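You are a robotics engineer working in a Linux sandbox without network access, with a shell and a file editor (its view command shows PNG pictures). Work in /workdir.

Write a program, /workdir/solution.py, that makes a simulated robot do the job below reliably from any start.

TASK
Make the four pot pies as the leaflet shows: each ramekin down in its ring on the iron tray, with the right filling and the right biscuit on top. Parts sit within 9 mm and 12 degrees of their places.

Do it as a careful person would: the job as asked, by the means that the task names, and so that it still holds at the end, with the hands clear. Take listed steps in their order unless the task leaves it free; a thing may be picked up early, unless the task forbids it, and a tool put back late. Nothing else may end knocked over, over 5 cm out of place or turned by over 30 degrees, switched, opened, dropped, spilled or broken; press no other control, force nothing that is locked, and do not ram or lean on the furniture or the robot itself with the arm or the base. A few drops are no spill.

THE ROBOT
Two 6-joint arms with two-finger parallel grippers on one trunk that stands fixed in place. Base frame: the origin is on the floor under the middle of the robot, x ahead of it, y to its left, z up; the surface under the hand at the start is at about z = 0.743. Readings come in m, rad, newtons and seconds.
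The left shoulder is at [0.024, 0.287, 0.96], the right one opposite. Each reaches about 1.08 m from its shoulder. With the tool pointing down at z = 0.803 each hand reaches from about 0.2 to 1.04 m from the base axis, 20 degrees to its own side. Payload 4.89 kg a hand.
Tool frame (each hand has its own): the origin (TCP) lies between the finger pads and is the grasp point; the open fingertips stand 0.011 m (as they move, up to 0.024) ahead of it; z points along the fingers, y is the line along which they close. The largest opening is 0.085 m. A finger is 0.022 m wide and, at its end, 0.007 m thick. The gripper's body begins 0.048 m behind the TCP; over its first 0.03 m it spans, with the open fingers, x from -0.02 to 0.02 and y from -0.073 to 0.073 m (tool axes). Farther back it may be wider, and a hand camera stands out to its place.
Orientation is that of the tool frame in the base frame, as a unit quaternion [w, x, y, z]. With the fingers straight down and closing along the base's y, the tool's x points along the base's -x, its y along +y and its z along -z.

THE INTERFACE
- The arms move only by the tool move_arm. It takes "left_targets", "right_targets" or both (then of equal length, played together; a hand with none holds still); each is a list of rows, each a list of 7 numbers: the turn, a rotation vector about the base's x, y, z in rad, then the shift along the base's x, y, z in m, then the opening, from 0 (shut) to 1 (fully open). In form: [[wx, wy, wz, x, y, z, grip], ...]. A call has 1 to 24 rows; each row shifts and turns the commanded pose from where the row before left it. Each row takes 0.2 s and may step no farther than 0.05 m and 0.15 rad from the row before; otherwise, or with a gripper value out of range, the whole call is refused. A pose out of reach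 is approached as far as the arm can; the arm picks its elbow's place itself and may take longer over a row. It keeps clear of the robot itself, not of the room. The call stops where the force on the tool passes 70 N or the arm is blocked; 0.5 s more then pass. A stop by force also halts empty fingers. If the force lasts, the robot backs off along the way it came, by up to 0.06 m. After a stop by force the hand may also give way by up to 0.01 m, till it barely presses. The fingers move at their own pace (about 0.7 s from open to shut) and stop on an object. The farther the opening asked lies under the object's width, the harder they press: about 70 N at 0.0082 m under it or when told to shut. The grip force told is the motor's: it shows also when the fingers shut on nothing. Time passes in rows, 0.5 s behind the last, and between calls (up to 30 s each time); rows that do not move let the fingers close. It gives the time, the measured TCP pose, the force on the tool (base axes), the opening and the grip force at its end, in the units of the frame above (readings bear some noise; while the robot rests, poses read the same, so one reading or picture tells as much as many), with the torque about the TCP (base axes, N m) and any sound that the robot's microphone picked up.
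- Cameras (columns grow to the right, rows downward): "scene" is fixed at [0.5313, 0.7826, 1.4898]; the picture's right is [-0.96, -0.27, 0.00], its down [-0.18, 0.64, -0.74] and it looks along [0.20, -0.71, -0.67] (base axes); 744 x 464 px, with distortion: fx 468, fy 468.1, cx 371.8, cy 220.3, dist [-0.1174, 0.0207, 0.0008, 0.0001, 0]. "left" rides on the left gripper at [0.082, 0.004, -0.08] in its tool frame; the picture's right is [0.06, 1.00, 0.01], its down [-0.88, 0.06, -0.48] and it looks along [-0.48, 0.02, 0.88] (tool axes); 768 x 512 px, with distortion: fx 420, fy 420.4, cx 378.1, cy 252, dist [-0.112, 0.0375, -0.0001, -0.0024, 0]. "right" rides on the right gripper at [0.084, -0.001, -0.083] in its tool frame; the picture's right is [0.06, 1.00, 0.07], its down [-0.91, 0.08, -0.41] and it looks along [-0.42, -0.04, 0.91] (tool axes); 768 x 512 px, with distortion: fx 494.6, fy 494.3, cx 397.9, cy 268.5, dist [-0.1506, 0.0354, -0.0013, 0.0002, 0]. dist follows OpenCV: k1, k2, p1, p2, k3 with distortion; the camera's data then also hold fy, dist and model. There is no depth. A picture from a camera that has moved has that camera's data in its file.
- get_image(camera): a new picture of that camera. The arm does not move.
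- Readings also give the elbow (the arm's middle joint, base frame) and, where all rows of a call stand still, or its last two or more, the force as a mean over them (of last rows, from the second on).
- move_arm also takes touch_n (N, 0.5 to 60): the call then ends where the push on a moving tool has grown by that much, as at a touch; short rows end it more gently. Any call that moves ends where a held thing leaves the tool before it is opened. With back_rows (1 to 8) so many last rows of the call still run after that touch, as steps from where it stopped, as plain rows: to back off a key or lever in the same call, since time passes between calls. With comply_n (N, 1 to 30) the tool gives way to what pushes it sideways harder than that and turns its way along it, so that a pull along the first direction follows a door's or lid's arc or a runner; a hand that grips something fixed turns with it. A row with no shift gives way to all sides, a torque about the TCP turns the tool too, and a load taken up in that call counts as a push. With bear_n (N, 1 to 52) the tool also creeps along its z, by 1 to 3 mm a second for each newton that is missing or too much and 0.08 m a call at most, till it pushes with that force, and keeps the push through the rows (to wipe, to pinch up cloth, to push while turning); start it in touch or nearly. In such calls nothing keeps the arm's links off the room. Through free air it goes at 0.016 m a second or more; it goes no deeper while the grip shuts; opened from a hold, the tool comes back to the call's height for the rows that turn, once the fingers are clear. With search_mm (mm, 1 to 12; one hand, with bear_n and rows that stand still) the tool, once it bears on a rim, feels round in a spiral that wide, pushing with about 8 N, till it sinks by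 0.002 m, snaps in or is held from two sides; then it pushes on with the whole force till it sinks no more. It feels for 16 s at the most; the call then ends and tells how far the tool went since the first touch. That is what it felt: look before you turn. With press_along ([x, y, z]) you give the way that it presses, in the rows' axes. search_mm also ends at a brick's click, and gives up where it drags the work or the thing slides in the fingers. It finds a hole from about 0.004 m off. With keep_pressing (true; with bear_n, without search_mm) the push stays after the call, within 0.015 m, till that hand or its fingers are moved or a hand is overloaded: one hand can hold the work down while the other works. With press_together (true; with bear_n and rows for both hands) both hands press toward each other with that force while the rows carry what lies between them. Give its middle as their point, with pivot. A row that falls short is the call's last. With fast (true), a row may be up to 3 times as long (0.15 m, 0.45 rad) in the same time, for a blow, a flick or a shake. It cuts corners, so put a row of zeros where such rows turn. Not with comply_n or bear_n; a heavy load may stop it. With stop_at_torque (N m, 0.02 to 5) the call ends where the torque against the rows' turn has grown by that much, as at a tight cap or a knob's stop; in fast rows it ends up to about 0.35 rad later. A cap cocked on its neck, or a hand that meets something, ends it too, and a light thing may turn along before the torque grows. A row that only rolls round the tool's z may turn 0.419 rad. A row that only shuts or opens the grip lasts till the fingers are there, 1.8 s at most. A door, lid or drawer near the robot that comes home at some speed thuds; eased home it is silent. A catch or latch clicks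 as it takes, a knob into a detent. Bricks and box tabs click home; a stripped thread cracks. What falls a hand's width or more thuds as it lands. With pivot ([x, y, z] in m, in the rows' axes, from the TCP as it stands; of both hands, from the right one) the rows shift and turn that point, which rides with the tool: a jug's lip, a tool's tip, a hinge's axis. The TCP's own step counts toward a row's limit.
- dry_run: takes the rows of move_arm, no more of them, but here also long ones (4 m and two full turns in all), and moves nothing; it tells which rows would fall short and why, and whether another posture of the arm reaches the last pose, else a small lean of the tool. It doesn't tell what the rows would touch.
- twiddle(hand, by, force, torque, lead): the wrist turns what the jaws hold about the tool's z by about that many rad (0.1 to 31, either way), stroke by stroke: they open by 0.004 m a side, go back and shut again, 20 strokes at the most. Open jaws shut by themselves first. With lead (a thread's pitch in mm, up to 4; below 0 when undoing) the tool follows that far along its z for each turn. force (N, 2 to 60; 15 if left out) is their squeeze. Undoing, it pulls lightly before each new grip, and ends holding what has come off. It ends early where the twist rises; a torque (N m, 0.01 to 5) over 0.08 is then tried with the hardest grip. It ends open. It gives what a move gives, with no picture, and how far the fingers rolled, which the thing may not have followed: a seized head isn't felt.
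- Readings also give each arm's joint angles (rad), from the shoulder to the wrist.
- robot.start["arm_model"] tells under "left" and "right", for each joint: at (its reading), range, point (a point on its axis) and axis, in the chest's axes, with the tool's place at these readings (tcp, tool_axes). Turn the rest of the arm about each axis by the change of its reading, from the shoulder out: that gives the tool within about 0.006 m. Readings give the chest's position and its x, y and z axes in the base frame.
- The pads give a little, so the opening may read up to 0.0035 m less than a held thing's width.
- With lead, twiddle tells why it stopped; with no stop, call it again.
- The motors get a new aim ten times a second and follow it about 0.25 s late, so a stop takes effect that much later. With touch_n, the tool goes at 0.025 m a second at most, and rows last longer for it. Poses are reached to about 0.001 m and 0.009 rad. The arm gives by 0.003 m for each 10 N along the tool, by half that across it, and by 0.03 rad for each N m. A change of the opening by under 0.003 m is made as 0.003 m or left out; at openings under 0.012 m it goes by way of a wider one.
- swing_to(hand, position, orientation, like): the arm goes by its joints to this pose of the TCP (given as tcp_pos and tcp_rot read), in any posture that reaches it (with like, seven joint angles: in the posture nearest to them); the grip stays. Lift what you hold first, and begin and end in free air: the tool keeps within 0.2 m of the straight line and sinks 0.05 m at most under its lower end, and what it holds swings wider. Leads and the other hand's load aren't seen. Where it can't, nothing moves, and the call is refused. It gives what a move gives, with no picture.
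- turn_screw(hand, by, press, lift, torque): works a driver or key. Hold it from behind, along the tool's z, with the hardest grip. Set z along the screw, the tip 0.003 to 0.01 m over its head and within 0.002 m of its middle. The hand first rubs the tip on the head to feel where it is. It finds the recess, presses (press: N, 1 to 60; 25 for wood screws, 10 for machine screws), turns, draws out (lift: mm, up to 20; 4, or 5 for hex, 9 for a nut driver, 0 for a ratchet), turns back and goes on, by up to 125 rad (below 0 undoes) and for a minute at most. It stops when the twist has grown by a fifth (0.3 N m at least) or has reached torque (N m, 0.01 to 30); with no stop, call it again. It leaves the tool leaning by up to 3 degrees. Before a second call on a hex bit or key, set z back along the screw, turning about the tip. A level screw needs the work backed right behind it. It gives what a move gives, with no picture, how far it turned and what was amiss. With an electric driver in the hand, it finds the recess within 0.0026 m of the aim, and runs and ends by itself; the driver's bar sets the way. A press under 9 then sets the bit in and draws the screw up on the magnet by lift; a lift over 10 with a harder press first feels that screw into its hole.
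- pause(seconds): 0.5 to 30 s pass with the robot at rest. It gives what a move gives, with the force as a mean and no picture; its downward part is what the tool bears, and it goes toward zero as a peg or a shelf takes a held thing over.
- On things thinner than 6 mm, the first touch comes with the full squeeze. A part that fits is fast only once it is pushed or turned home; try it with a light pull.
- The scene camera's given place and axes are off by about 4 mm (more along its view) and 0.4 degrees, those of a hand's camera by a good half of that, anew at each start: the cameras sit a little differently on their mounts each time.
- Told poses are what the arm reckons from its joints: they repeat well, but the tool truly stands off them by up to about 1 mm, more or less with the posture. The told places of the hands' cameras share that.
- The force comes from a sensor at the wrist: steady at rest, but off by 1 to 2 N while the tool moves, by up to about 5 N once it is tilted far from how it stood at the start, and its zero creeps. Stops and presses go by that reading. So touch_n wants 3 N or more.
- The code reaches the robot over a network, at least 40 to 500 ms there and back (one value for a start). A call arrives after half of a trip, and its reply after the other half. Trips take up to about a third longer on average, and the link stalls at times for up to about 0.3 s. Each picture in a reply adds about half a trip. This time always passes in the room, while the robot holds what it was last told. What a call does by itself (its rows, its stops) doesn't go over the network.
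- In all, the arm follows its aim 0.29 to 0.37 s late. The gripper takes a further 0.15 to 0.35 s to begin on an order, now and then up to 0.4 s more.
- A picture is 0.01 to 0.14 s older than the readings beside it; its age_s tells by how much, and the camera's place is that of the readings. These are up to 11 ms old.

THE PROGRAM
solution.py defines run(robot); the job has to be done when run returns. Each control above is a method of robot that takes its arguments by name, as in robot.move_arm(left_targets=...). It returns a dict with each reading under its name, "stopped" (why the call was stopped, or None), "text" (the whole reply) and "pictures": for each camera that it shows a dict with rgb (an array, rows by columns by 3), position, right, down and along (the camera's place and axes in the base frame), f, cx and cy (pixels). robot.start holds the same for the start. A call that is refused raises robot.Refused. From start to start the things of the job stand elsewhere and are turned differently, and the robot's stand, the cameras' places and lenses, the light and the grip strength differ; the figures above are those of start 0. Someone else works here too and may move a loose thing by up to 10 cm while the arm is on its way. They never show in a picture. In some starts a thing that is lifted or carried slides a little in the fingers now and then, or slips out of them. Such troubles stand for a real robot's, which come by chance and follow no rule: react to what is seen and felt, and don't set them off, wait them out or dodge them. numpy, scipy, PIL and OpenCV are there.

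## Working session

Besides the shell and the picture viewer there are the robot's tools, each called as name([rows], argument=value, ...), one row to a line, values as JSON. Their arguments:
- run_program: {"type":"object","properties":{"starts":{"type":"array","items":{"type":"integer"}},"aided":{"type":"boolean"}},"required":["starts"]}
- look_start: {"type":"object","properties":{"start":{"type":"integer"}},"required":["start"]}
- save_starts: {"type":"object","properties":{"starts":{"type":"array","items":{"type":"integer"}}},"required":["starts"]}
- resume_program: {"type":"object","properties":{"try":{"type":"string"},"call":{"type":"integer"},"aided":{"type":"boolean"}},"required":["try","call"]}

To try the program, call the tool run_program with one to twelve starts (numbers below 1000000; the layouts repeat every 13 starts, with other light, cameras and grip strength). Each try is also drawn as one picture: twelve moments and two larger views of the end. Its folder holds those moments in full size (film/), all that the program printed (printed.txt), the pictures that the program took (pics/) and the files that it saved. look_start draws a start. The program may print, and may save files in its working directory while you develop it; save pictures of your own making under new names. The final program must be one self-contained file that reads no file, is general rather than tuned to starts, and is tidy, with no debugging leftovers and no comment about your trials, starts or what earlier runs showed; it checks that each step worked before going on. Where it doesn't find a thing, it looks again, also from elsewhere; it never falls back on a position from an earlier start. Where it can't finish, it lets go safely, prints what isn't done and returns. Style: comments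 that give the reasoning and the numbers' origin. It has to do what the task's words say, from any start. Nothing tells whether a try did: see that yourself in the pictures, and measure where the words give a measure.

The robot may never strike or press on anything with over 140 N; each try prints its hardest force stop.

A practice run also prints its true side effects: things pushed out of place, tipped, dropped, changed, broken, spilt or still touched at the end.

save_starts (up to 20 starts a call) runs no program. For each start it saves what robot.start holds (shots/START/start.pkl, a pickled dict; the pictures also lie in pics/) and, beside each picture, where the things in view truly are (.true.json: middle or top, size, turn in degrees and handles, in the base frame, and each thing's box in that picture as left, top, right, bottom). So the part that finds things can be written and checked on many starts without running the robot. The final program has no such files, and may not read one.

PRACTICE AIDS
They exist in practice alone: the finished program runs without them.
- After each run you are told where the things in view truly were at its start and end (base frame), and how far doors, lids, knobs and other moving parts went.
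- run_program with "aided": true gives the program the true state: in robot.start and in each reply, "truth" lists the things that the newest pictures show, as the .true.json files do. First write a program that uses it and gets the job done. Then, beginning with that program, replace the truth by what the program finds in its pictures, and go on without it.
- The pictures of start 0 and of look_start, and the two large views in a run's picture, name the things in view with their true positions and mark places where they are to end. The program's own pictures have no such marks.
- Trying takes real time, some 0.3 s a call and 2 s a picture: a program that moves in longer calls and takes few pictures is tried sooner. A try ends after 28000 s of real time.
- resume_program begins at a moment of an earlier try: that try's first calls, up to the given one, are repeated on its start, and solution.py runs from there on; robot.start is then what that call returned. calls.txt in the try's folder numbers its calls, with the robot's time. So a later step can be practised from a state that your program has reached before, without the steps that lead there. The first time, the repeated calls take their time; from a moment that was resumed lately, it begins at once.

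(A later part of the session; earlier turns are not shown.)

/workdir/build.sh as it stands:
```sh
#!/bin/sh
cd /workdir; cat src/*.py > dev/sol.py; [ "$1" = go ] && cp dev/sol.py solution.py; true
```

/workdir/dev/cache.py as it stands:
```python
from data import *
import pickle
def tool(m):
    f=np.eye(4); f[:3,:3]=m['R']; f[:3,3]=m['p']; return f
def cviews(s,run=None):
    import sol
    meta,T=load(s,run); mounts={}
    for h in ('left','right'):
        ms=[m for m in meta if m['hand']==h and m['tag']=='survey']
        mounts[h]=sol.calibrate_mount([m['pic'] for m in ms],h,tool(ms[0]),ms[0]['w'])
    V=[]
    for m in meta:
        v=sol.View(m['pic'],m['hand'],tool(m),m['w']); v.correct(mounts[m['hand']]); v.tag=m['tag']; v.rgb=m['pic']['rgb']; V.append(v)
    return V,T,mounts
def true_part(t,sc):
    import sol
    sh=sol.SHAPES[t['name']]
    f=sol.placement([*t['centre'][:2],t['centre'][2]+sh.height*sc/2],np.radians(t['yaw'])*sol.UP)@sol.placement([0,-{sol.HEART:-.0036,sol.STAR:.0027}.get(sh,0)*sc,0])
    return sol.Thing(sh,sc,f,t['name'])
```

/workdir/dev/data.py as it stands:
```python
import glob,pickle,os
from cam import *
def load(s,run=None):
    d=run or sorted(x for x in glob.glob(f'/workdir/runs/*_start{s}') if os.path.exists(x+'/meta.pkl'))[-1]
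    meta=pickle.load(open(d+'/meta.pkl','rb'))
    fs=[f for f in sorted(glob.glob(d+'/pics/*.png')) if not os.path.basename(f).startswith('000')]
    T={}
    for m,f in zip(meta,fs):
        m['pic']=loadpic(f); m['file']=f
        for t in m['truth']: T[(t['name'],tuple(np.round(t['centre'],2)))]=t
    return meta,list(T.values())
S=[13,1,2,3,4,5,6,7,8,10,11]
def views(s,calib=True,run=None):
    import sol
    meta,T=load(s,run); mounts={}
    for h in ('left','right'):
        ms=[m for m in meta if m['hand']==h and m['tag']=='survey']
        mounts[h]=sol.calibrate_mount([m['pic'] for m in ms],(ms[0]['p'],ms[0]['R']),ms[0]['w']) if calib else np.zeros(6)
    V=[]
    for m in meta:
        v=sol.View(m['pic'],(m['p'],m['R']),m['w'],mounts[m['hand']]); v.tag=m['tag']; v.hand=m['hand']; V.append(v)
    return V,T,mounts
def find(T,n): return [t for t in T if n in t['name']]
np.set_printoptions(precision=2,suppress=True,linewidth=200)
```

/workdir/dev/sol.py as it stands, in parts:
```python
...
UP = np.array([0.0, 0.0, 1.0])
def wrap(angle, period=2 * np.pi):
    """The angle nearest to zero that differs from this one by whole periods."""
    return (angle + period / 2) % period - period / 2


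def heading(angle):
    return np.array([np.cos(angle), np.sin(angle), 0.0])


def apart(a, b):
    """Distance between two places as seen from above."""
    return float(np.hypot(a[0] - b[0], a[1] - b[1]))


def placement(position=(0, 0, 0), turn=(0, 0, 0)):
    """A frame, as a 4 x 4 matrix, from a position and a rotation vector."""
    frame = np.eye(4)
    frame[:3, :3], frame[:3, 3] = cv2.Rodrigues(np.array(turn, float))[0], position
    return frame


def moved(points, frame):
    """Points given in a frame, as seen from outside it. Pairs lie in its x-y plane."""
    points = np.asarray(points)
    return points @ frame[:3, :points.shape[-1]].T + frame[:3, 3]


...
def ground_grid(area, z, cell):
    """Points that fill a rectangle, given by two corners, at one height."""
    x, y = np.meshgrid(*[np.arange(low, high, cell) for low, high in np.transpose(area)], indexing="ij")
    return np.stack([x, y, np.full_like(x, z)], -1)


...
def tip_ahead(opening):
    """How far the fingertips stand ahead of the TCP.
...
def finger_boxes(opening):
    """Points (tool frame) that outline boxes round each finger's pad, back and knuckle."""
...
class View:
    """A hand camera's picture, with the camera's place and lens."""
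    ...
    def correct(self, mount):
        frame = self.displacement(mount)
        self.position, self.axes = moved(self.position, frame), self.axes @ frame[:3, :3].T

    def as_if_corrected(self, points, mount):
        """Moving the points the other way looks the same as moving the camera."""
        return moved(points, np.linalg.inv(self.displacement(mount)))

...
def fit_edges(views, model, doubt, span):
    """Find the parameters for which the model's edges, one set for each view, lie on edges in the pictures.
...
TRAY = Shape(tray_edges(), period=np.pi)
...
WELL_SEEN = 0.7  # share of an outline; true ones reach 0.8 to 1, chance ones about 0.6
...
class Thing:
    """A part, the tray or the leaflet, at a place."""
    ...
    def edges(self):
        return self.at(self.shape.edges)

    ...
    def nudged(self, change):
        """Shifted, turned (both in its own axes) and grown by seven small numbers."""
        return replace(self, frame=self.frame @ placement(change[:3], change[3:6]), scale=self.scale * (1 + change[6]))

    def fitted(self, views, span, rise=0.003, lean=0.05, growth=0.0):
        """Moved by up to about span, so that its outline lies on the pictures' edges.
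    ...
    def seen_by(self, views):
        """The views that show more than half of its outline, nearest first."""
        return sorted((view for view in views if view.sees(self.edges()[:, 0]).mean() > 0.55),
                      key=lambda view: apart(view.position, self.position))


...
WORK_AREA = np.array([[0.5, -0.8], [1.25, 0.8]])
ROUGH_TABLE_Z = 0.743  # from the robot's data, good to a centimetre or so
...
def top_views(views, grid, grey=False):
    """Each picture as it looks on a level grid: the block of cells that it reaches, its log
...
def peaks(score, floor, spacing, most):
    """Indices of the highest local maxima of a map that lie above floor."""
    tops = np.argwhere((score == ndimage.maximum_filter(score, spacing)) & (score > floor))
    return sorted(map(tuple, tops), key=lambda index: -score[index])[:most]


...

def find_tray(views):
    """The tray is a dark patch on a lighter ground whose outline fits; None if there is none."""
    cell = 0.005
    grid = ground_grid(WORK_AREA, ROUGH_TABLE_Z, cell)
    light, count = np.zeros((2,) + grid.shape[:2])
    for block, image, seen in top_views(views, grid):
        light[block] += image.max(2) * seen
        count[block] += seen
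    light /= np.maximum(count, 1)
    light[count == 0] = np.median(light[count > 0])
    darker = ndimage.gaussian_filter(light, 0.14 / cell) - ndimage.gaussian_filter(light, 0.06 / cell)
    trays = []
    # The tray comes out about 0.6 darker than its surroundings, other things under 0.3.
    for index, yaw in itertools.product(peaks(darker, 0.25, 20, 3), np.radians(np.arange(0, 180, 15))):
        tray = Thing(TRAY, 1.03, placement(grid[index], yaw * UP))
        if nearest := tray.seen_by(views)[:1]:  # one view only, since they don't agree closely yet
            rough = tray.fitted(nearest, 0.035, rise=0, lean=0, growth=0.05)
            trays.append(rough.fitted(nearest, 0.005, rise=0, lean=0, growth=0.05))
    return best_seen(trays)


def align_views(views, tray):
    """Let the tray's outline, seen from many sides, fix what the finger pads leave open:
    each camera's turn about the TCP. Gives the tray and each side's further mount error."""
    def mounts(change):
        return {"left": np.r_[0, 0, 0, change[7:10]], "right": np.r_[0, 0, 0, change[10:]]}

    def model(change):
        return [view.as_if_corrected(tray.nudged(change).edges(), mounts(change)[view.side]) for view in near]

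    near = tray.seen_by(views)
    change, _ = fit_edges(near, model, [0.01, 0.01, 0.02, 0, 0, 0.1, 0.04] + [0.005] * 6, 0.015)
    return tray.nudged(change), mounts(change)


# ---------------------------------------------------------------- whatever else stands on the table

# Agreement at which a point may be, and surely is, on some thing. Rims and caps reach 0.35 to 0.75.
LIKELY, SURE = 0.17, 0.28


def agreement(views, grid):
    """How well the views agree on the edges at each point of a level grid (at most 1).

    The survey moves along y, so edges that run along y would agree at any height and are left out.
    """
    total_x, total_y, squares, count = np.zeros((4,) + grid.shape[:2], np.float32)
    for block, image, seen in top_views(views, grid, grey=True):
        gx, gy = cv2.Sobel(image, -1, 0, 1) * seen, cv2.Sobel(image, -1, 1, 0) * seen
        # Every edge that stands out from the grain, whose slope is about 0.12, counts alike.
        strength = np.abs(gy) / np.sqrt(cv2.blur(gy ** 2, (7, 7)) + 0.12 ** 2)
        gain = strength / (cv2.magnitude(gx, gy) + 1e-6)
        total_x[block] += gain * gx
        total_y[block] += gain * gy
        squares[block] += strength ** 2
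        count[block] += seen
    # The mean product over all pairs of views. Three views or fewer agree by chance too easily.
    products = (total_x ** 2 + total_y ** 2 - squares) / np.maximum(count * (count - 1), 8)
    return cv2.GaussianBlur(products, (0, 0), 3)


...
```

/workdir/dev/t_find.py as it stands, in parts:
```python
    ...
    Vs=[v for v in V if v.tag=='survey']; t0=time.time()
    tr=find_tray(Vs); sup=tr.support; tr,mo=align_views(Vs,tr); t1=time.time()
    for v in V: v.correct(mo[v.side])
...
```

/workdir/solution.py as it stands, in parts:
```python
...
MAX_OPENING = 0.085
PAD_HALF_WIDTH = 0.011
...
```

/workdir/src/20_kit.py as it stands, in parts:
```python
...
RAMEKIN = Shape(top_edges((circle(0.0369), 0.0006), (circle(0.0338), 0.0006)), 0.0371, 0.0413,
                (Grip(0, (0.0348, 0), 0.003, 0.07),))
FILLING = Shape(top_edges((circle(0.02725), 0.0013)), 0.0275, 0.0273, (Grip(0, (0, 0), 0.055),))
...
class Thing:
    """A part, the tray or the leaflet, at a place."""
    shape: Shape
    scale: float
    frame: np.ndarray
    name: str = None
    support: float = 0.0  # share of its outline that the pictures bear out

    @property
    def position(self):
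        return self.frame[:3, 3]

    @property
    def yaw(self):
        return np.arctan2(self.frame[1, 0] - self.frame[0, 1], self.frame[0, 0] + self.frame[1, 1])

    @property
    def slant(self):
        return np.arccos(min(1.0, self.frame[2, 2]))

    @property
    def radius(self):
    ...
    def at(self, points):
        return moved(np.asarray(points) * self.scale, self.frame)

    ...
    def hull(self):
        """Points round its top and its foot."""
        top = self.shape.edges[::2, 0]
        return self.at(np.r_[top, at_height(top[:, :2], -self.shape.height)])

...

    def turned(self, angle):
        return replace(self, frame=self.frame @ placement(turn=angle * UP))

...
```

```bash
cd /workdir && python - <<'EOF'
p='src/22_find.py'; s=open(p).read()
s=s[:s.index("def find_tray")]+'''def align_views(views, tray):
    """Let the tray's outline, seen from many sides, fix what the finger pads leave open:
    each camera's turn about the TCP. Gives the tray and each side's further mount error."""
    def mounts(change):
        return {"left": np.r_[0, 0, 0, change[7:10]], "right": np.r_[0, 0, 0, change[10:]]}

    def model(change):
        return [view.as_if_corrected(tray.nudged(change).edges(), mounts(change)[view.side]) for view in near]

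    near = tray.seen_by(views)
    change, support = fit_edges(near, model, [0.01, 0.01, 0.02, 0, 0, 0.1, 0.04] + [0.005] * 6, 0.015)
    return replace(tray.nudged(change), support=support), mounts(change)


def find_tray(views):
    """The tray is a dark patch on a lighter ground whose outline fits.

    Gives what align_views gives, or None if there is no tray.
    """
    cell = 0.005
    grid = ground_grid(WORK_AREA, ROUGH_TABLE_Z, cell)
    light, count = np.zeros((2,) + grid.shape[:2])
    for block, image, seen in top_views(views, grid):
        light[block] += image.max(2) * seen
        count[block] += seen
    light /= np.maximum(count, 1)
    light[count == 0] = np.median(light[count > 0])
    darker = ndimage.gaussian_filter(light, 0.14 / cell) - ndimage.gaussian_filter(light, 0.06 / cell)
    guesses = []
    for index, yaw in itertools.product(peaks(darker, 0.05, 20, 4), np.radians(np.arange(0, 180, 18))):
        tray = Thing(TRAY, 1.03, placement(grid[index], yaw * UP))
        if nearest := tray.seen_by(views)[:1]:  # one view only, since they don't agree closely yet
            for span in (0.035, 0.005):
                tray = tray.fitted(nearest, span, rise=0, lean=0, growth=0.05)
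            if tray.support > WELL_SEEN and tray.seen_by(views):
                guesses.append(align_views(views, tray))
    # The plate is nearly square, so it takes all the views to tell it from one a quarter turn off.
    return max(guesses, key=lambda guess: guess[0].support, default=None)
'''
open(p,'w').write(s)
p='dev/t_find.py'; s=open(p).read()
s=s.replace("tr=find_tray(Vs); sup=tr.support; tr,mo=align_views(Vs,tr);","tr,mo=find_tray(Vs); sup=tr.support;")
open(p,'w').write(s)
EOF
./build.sh; cat > dev/t_tray.py <<'EOF'
from cache import *
from sol import *
import sys,sol,time
ob=sol.align_views
def bs(*a):
    r=ob(*a); t=r[0]; sups.append((round(float(t.support),2),int(np.degrees(t.yaw))%180)); return r
sol.align_views=bs
for s in (list(map(int,sys.argv[1:])) or S):
    V,T,mo=cviews(s); t=find(T,'tray')[0]; sc=t['size'][0]/0.291; z0=find(T,'board')[0]['foot_top_z'][0]
    Vs=[v for v in V if v.tag=='survey']; sups=[]; t0=time.time()
    tr,mo=find_tray(Vs)
    print(s,((tr.position-[*t['centre'][:2],z0])*1000).round(1),round(np.degrees(wrap(tr.yaw-np.radians(t['yaw']),np.pi)),1),round(tr.scale/sc,4),sorted(set(sups))[::-1],round(time.time()-t0,1))
EOF
cd dev; python t_tray.py 13 1 2 3 4 5 6 7 8 10 11 14 15 16 17 18 19 20 21 22 23 24 25
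```

```text
13 [ 2.   0.4 -6.2] 0.6 1.0124 [(0.9, 112)] 0.9
1 [ 0.3  0.5 -0.7] 0.2 1.0023 [(0.89, 4), (0.89, 3), (0.75, 93)] 1.0
2 [ 1.3 -0.1 -2.9] 0.4 1.0068 [(0.88, 5), (0.88, 4), (0.7, 94)] 1.2
3 [0.3 0.2 1. ] 0.3 1.0013 [(0.87, 98), (0.65, 8), (0.64, 8)] 1.1
4 [ 0.1 -0.1 -0.4] -0.3 1.0025 [(0.9, 92), (0.73, 2)] 1.0
5 [-0.4  0.3 -0.6] 0.5 1.0013 [(0.87, 5), (0.87, 4), (0.71, 94)] 1.2
6 [-0.7 -0.   2. ] 0.0 0.9983 [(0.88, 29)] 0.9
7 [ 0.3  1.1 -0.5] -0.1 1.0042 [(0.89, 96), (0.69, 6)] 1.1
8 [-0.2 -1.5 -0.4] 0.1 1.0019 [(0.9, 15)] 1.0
10 [0.8 0.7 0.2] -0.3 1.0026 [(0.88, 111), (0.73, 111), (0.66, 21)] 1.2
11 [ 0.3 -0.6 -0.2] -0.0 1.0007 [(0.88, 2)] 1.0
14 [-1.  -0.2  0.1] 0.2 1.0002 [(0.89, 3), (0.73, 93)] 1.6
15 [-0.7  0.3  0.8] 0.4 0.9982 [(0.88, 5), (0.88, 4)] 1.6
16 [-0.  -0.3 -0.2] 0.4 1.0016 [(0.9, 98)] 1.1
17 [-0.9  0.5 -0.9] -0.2 1.0015 [(0.9, 92)] 1.2
18 [-1.   0.6 -0.7] 0.4 0.9998 [(0.88, 4)] 1.3
19 [ 0.3 -1.1  0.5] 0.0 0.998 [(0.88, 29), (0.71, 119)] 1.6
20 [-0.4 -0.1  1.1] -0.2 0.999 [(0.89, 96), (0.74, 6), (0.73, 6)] 1.7
21 [ 0.2 -0.8 -0.6] 0.1 1.0005 [(0.88, 15)] 1.6
22 [0.2 0.3 0.8] 0.3 1.0009 [(0.89, 71)] 1.5
23 [0.3 0.2 0.1] -0.3 0.9993 [(0.88, 111), (0.76, 21)] 1.5
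24 [ 0.3  0.4 -0.6] 0.0 1.0012 [(0.88, 3), (0.7, 93)] 1.6
25 [-1.6  0.8  0.9] -0.1 0.9963 [(0.88, 179), (0.88, 178), (0.74, 88)] 1.8
```

```bash
cd /workdir && sed -i 's/(Grip(0, (0.0348, 0), 0.003, 0.07),))/(Grip(0, (0.0344, 0), 0.005, 0.07),))/' src/20_kit.py && cat > src/30_arm.py <<'EOF'


# ---------------------------------------------------------------- the arms

# A pose is [x, y, z, yaw, bank, tilt]. With all angles zero the fingers point down and close
# along y. Tilt turns about the closing line and swings the fingers towards the yaw's heading.
FINGERS_DOWN = placement(turn=(0, np.pi, 0))

# From the arm model in the robot's data.
SHOULDER = np.array([0.06, 0.42, 0.96])
UPPER_ARM, FOREARM, WRIST_OFFSET, WRIST_LINK, HAND_LENGTH = 0.425, 0.392, 0.134, 0.1, 0.242
ROLL_LIMIT = 3.054
MAX_ROWS = 24
ROW_SHIFT, ROW_TURN = 0.045, 0.14  # a little under what a row may do

# Balls (x, y, z, radius) in the tool frame, sized from the scene camera's pictures: the
# gripper's body and flange, the finger links, the camera with its bracket, the cable box.
HAND_BALLS = np.array([[0, 0, -0.09, 0.042], [0, 0, -0.13, 0.045], [0, 0, -0.17, 0.045], [0, 0, -0.21, 0.05],
                       [0, 0.05, -0.07, 0.025], [0, -0.05, -0.07, 0.025],
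                       [0.084, 0, -0.097, 0.026], [0.055, 0, -0.12, 0.025], [-0.042, 0, -0.1, 0.02]])
LINK_RADIUS = 0.06


class Setback(Exception):
    """A step didn't work, but can be tried again."""


class Stuck(Exception):
    """The job can't be finished."""


def tool_frame(pose):
    return (placement(pose[:3], pose[3] * UP) @ placement(turn=(pose[4], 0, 0))
            @ placement(turn=(0, -pose[5], 0)) @ FINGERS_DOWN)


def raised(pose, height):
    return np.r_[pose[:3] + height * UP, pose[3:]]


def with_radius(points, radius):
    return np.c_[points, np.full(len(points), radius)]


class Arm:
    """One arm with its gripper and hand camera."""

    def __init__(self, robot, side):
        self.robot, self.side = robot, side
        self.sign = 1 if side == "left" else -1
        self.shoulder = SHOULDER * [1, self.sign, 1]
        # Short of the table, above the tallest bottle, and out of the other arm's way.
        self.rest = np.array([0.5, 0.52 * self.sign, 1.15, 0, 0, 0])
        self.mount = np.zeros(6)
        self.asked_opening = MAX_OPENING
        self.load = None  # the part in the fingers, placed in the tool frame
        self.note(robot.start)

    def note(self, reply):
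        w, x, y, z = reply[f"{self.side}_tcp_rot"]
        self.tool = placement(reply[f"{self.side}_tcp_pos"], Rotation.from_quat([x, y, z, w]).as_rotvec())
        self.pose = self.pose_of(self.tool)
        self.opening = reply[f"{self.side}_grip_width"]
        self.squeeze = reply[f"{self.side}_gripper_force"]

    def bearing(self, tool):
        """Heading of the upright plane in which the upper arm and the forearm work."""
        x, y, _ = tool[:3, 3] - HAND_LENGTH * tool[:3, 2] - self.shoulder
        return np.arctan2(y, x) + self.sign * np.arcsin(min(1.0, WRIST_OFFSET / np.hypot(x, y)))

    def pose_of(self, tool):
        """The yaw is counted from the arm's bearing, so going evenly from one pose to
        another never takes the last joint through its stop."""
        yaw, bank, tilt = Rotation.from_matrix((tool @ FINGERS_DOWN)[:3, :3]).as_euler("ZXY") * [1, 1, -1]
        bearing = self.bearing(tool)
        return np.r_[tool[:3, 3], bearing + wrap(yaw - bearing), bank, tilt]

    def posture(self, pose):
        """The joints from elbow to wrist, the reach to spare, and the last joint's angle."""
        tool = tool_frame(pose)
        tool_x, tool_y, tool_z, tcp = tool[:3].T
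        bearing = self.bearing(tool)
        ahead, across = heading(bearing), heading(bearing + np.pi / 2)
        link = (tool_z @ ahead) * UP - tool_z[2] * ahead
        link /= np.linalg.norm(link)
        wrist = tcp - HAND_LENGTH * tool_z
        knee = wrist - WRIST_LINK * link
        span = knee + self.sign * WRIST_OFFSET * across - self.shoulder
        length = np.linalg.norm(span)
        fold = (UPPER_ARM ** 2 + length ** 2 - FOREARM ** 2) / (2 * UPPER_ARM * length)
        rise = np.arcsin(span[2] / length) + np.arccos(min(1.0, fold))
        elbow = self.shoulder + UPPER_ARM * (np.cos(rise) * ahead + np.sin(rise) * UP)
        roll = np.arctan2(-tool_y @ link, -tool_x @ link)
        return np.array([elbow, self.shoulder + span, knee, wrist]), UPPER_ARM + FOREARM - length, roll

    def within_reach(self, pose, spare=0.008):
        """The pose, drawn in towards the shoulder as far as it has to be."""
        pose = np.array(pose, float)
        for _ in range(5):
            lack = spare - self.posture(pose)[1]
            if lack < 0.0005:
                break
            pose[:3] -= lack * heading(self.bearing(tool_frame(pose)))
        return pose

    def balls(self, pose, opening):
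        """Balls that stand for the forearm, the hand and its load."""
        tool, joints = tool_frame(pose), self.posture(pose)[0]
        points = finger_boxes(opening).reshape(-1, 3)
        if self.load:
            points = np.r_[points, self.load.hull()]
        links = np.r_[np.linspace(joints[0], joints[1], 9), np.linspace(joints[1:3], joints[2:], 3).reshape(-1, 3)]
        return np.r_[with_radius(moved(points, tool), 0.0), with_radius(links, LINK_RADIUS),
                     np.c_[moved(HAND_BALLS[:, :3], tool), HAND_BALLS[:, 3]]]

    def play(self, rows, **options):
        """Run rows of [turn, shift]; gives the reason for a stop, or None."""
        rows = [[*map(float, row), float(self.asked_opening / MAX_OPENING)] for row in rows]
        for first in range(0, len(rows), MAX_ROWS):
            reply = self.robot.move_arm(**{f"{self.side}_targets": rows[first:first + MAX_ROWS]}, **options)
            self.note(reply)
            if reply["stopped"]:
                return reply["stopped"]
        return None

    def follow(self, poses, step=ROW_SHIFT, **options):
        """Go through the poses at up to step metres a row; gives the reason for a stop, or None."""
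        path = [self.pose]
        for pose in poses:
            leg = pose - path[-1]
            # Summing the three angles errs on the safe side.
            count = int(max(np.linalg.norm(leg[:3]) / step, np.abs(leg[3:]).sum() / ROW_TURN)) + 1
            path += list(np.linspace(path[-1], pose, count + 1)[1:])
        rows = [np.r_[Rotation.from_matrix(tool_frame(b)[:3, :3] @ tool_frame(a)[:3, :3].T).as_rotvec(), (b - a)[:3]]
                for a, b in zip(path, path[1:])]
        return self.play(rows + [np.zeros(6)], **options)  # the still row lets the arm catch up

    def set_opening(self, opening):
        self.asked_opening = np.clip(opening, 0, MAX_OPENING)
        self.play(np.zeros((2, 6)))

    def picture(self):
        return self.robot.get_image(camera=self.side)["pictures"][self.side]

    def look(self):
        view = View(self.picture(), self.side, self.tool, self.opening)
        view.correct(self.mount)
        return view
EOF
cat > src/40_plan.py <<'EOF'


# ---------------------------------------------------------------- planning

# What stands on the table is kept as upright posts (x, y, top, radius). Since nothing
# overhangs, going straight up is always safe.
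ROUTE_MARGIN = 0.012  # covers a part that has slid in the fingers, and the arm's lag in bends
HOVER = 0.05  # over a grip: from here the camera has the whole part in the middle of its picture
FINGER_ROOM = 0.016  # opening beyond a part's width; parts are seen to about 2 mm


def gaps(balls, posts):
    """How far each ball is beside each post, and how far above it."""
    beside = np.hypot(balls[:, :1] - posts[:, 0], balls[:, 1:2] - posts[:, 1]) - balls[:, 3:] - posts[:, 3]
    return beside, balls[:, 2:3] - balls[:, 3:] - posts[:, 2]


def route(arm, goal, posts, shunned=()):
    """Poses that lead to the goal: up, across and down.

    The way stays low, so that a part that slips out falls only a few centimetres.
    It bends round tall things, and round the shunned places, where that is worth it.
    """
    shift = goal - arm.pose
    shares = np.linspace(0, 1, int(max(apart(goal, arm.pose) / 0.025, np.abs(shift[3:]).sum() / ROW_TURN)) + 2)
    sideways = np.r_[-shift[1], shift[0], 0, 0, 0, 0]

    def lift(pose):
        beside, above = gaps(arm.balls(pose, arm.asked_opening), posts)
        return np.max(ROUTE_MARGIN - above[beside < ROUTE_MARGIN], initial=0.0)

    def bent(bulge):
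        poses = arm.pose + np.outer(shares, shift) + bulge * np.outer(np.sin(np.pi * shares), sideways)
        for _ in range(4):  # a raised hand reaches less far, and may then be over something else
            poses = np.array([arm.within_reach(pose) for pose in poses])
            lifts = ndimage.maximum_filter1d([lift(pose) for pose in poses], 3)
            if lifts.max() < 0.001:
                break
            z = poses[:, 2] + lifts
            poses[:, 2] = np.minimum(np.maximum.accumulate(z), np.maximum.accumulate(z[::-1])[::-1])  # no dips
        # Naming the two corners twice makes the hand stop there instead of cutting them.
        return np.array([arm.pose, poses[0], *poses, poses[-1], goal])

    def cost(poses):
        legs = np.diff(poses[:, :3], axis=0) * [1, 1, 3 if arm.load else 1]
        return np.linalg.norm(legs, axis=1).sum() + sum(
            0.05 for pose in poses for place in shunned if apart(pose, place) < 0.05)

    return min(map(bent, (0, 0.15, -0.15, 0.35, -0.35)), key=cost)[1:]


class Plan(NamedTuple):
    """How to take a part to a goal. The axes of both are named so that one hold fits both."""
    cost: float
    arm: Arm
    part: Thing
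    goal: Thing
    hold: np.ndarray  # the tool's frame in the part's
    width: float


def hold_for(part, grip, flip, tilt, depth):
    """The tool's frame in the part's, for fingers that reach about depth under its top."""
    across = placement(np.r_[grip.middle, 0] * part.scale, (grip.line - np.pi / 2) * UP)
    # A tilted pad dips one corner. It is set higher and farther forward, which
    # keeps that corner off the ground and the patch that touches in the middle.
    tip = np.array([PAD_HALF_WIDTH * np.sin(tilt), 0, 0.007 * abs(np.sin(tilt)) - depth])
    return (across @ placement(turn=(-grip.cant, 0, 0)) @ placement(turn=flip * UP) @ placement(tip, (0, -tilt, 0))
            @ FINGERS_DOWN @ placement((0, 0, -tip_ahead(grip.width * part.scale))))


def strain(arm, pose, opening, posts):
    """How awkward it is to work at a pose: zero with room all round, infinite if it can't be done."""
    _, spare, roll = arm.posture(raised(pose, HOVER))
    # Farther than 0.3 m across the middle, the hand would come near the resting one.
    if spare < 0.012 or abs(roll) > ROLL_LIMIT - 0.2 or pose[1] * arm.sign < -0.3:
        return np.inf
    room = np.maximum(*gaps(arm.balls(pose, opening), posts)).min(0)
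    if room.min() < 0.002:
        return np.inf
    return (np.maximum(0, 1 - room / 0.02) ** 2).sum() + 0.1 * max(0, 1 - spare / 0.04)


def plan_move(arms, part, goal, posts_there, posts_at_goal, depth):
    """The least awkward way for one of the arms to take the part to the goal; None if there is none."""
    def choices(thing, arm, hold, opening, posts):
        """A round thing can be taken from any side, another from those from which it looks the same."""
        for angle in np.arange(0, 2 * np.pi - 0.01, thing.shape.period or np.radians(15)):
            turned = thing.turned(angle)
            pose = arm.pose_of(turned.frame @ hold)
            if (cost := strain(arm, pose, opening, posts)) < np.inf:
                yield cost, pose[3], turned

    best = None
    # Tilting the hand by 30 degrees adds 0.11 m to its reach, but upright it grips best.
    for tilt in np.radians([0, -10, 10, -20, 20, -30, 30, -38]):
        if best and best.cost < abs(tilt):
            break
        for arm, grip, flip in itertools.product(arms, part.shape.grips, (0, np.pi)):
            hold, width = hold_for(part, grip, flip, tilt, depth), grip.width * part.scale
            picks = list(choices(part.levelled(), arm, hold, width + FINGER_ROOM, posts_there))
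            places = choices(goal, arm, hold, width + FINGER_ROOM, posts_at_goal) if picks else ()
            for (pick_cost, pick_yaw, taken), (place_cost, place_yaw, left) in itertools.product(picks, places):
                cost = pick_cost + place_cost + abs(tilt) + 0.02 * abs(place_yaw - pick_yaw)
                cost += 0.005 * abs(pick_yaw - arm.pose[3]) + 0.05 * np.linalg.norm(arm.pose[:3] - part.position)
                if not best or cost < best.cost:
                    best = Plan(cost, arm, taken, left, hold, width)
    return best
EOF
python - <<'EOF'
p='/workdir/src/20_kit.py'; s=open(p).read()
s=s.replace('''    def turned(self, angle):''','''    def moved_by(self, frame):
        return replace(self, frame=frame @ self.frame)

    def levelled(self):
        return replace(self, frame=placement(self.position, self.yaw * UP))

    def turned(self, angle):''')
s=s.replace('''    @property
    def yaw(self):''','''    @property
    def foot(self):
        return self.at([0, 0, -self.shape.height])

    @property
    def yaw(self):''')
open(p,'w').write(s)
EOF
ls runs/007_start20/film runs/007_start20 | head -40
```

```text
runs/007_start20:
calls.txt
film
film.png
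meta.pkl
pics
printed.txt
solution.py

runs/007_start20/film:
00_0s.png
01_7s.png
02_18s.png
03_24s.png
04_34s.png
05_39s.png
06_52s.png
07_57s.png
08_71s.png
09_76s.png
10_87s.png
11_89s.png
```

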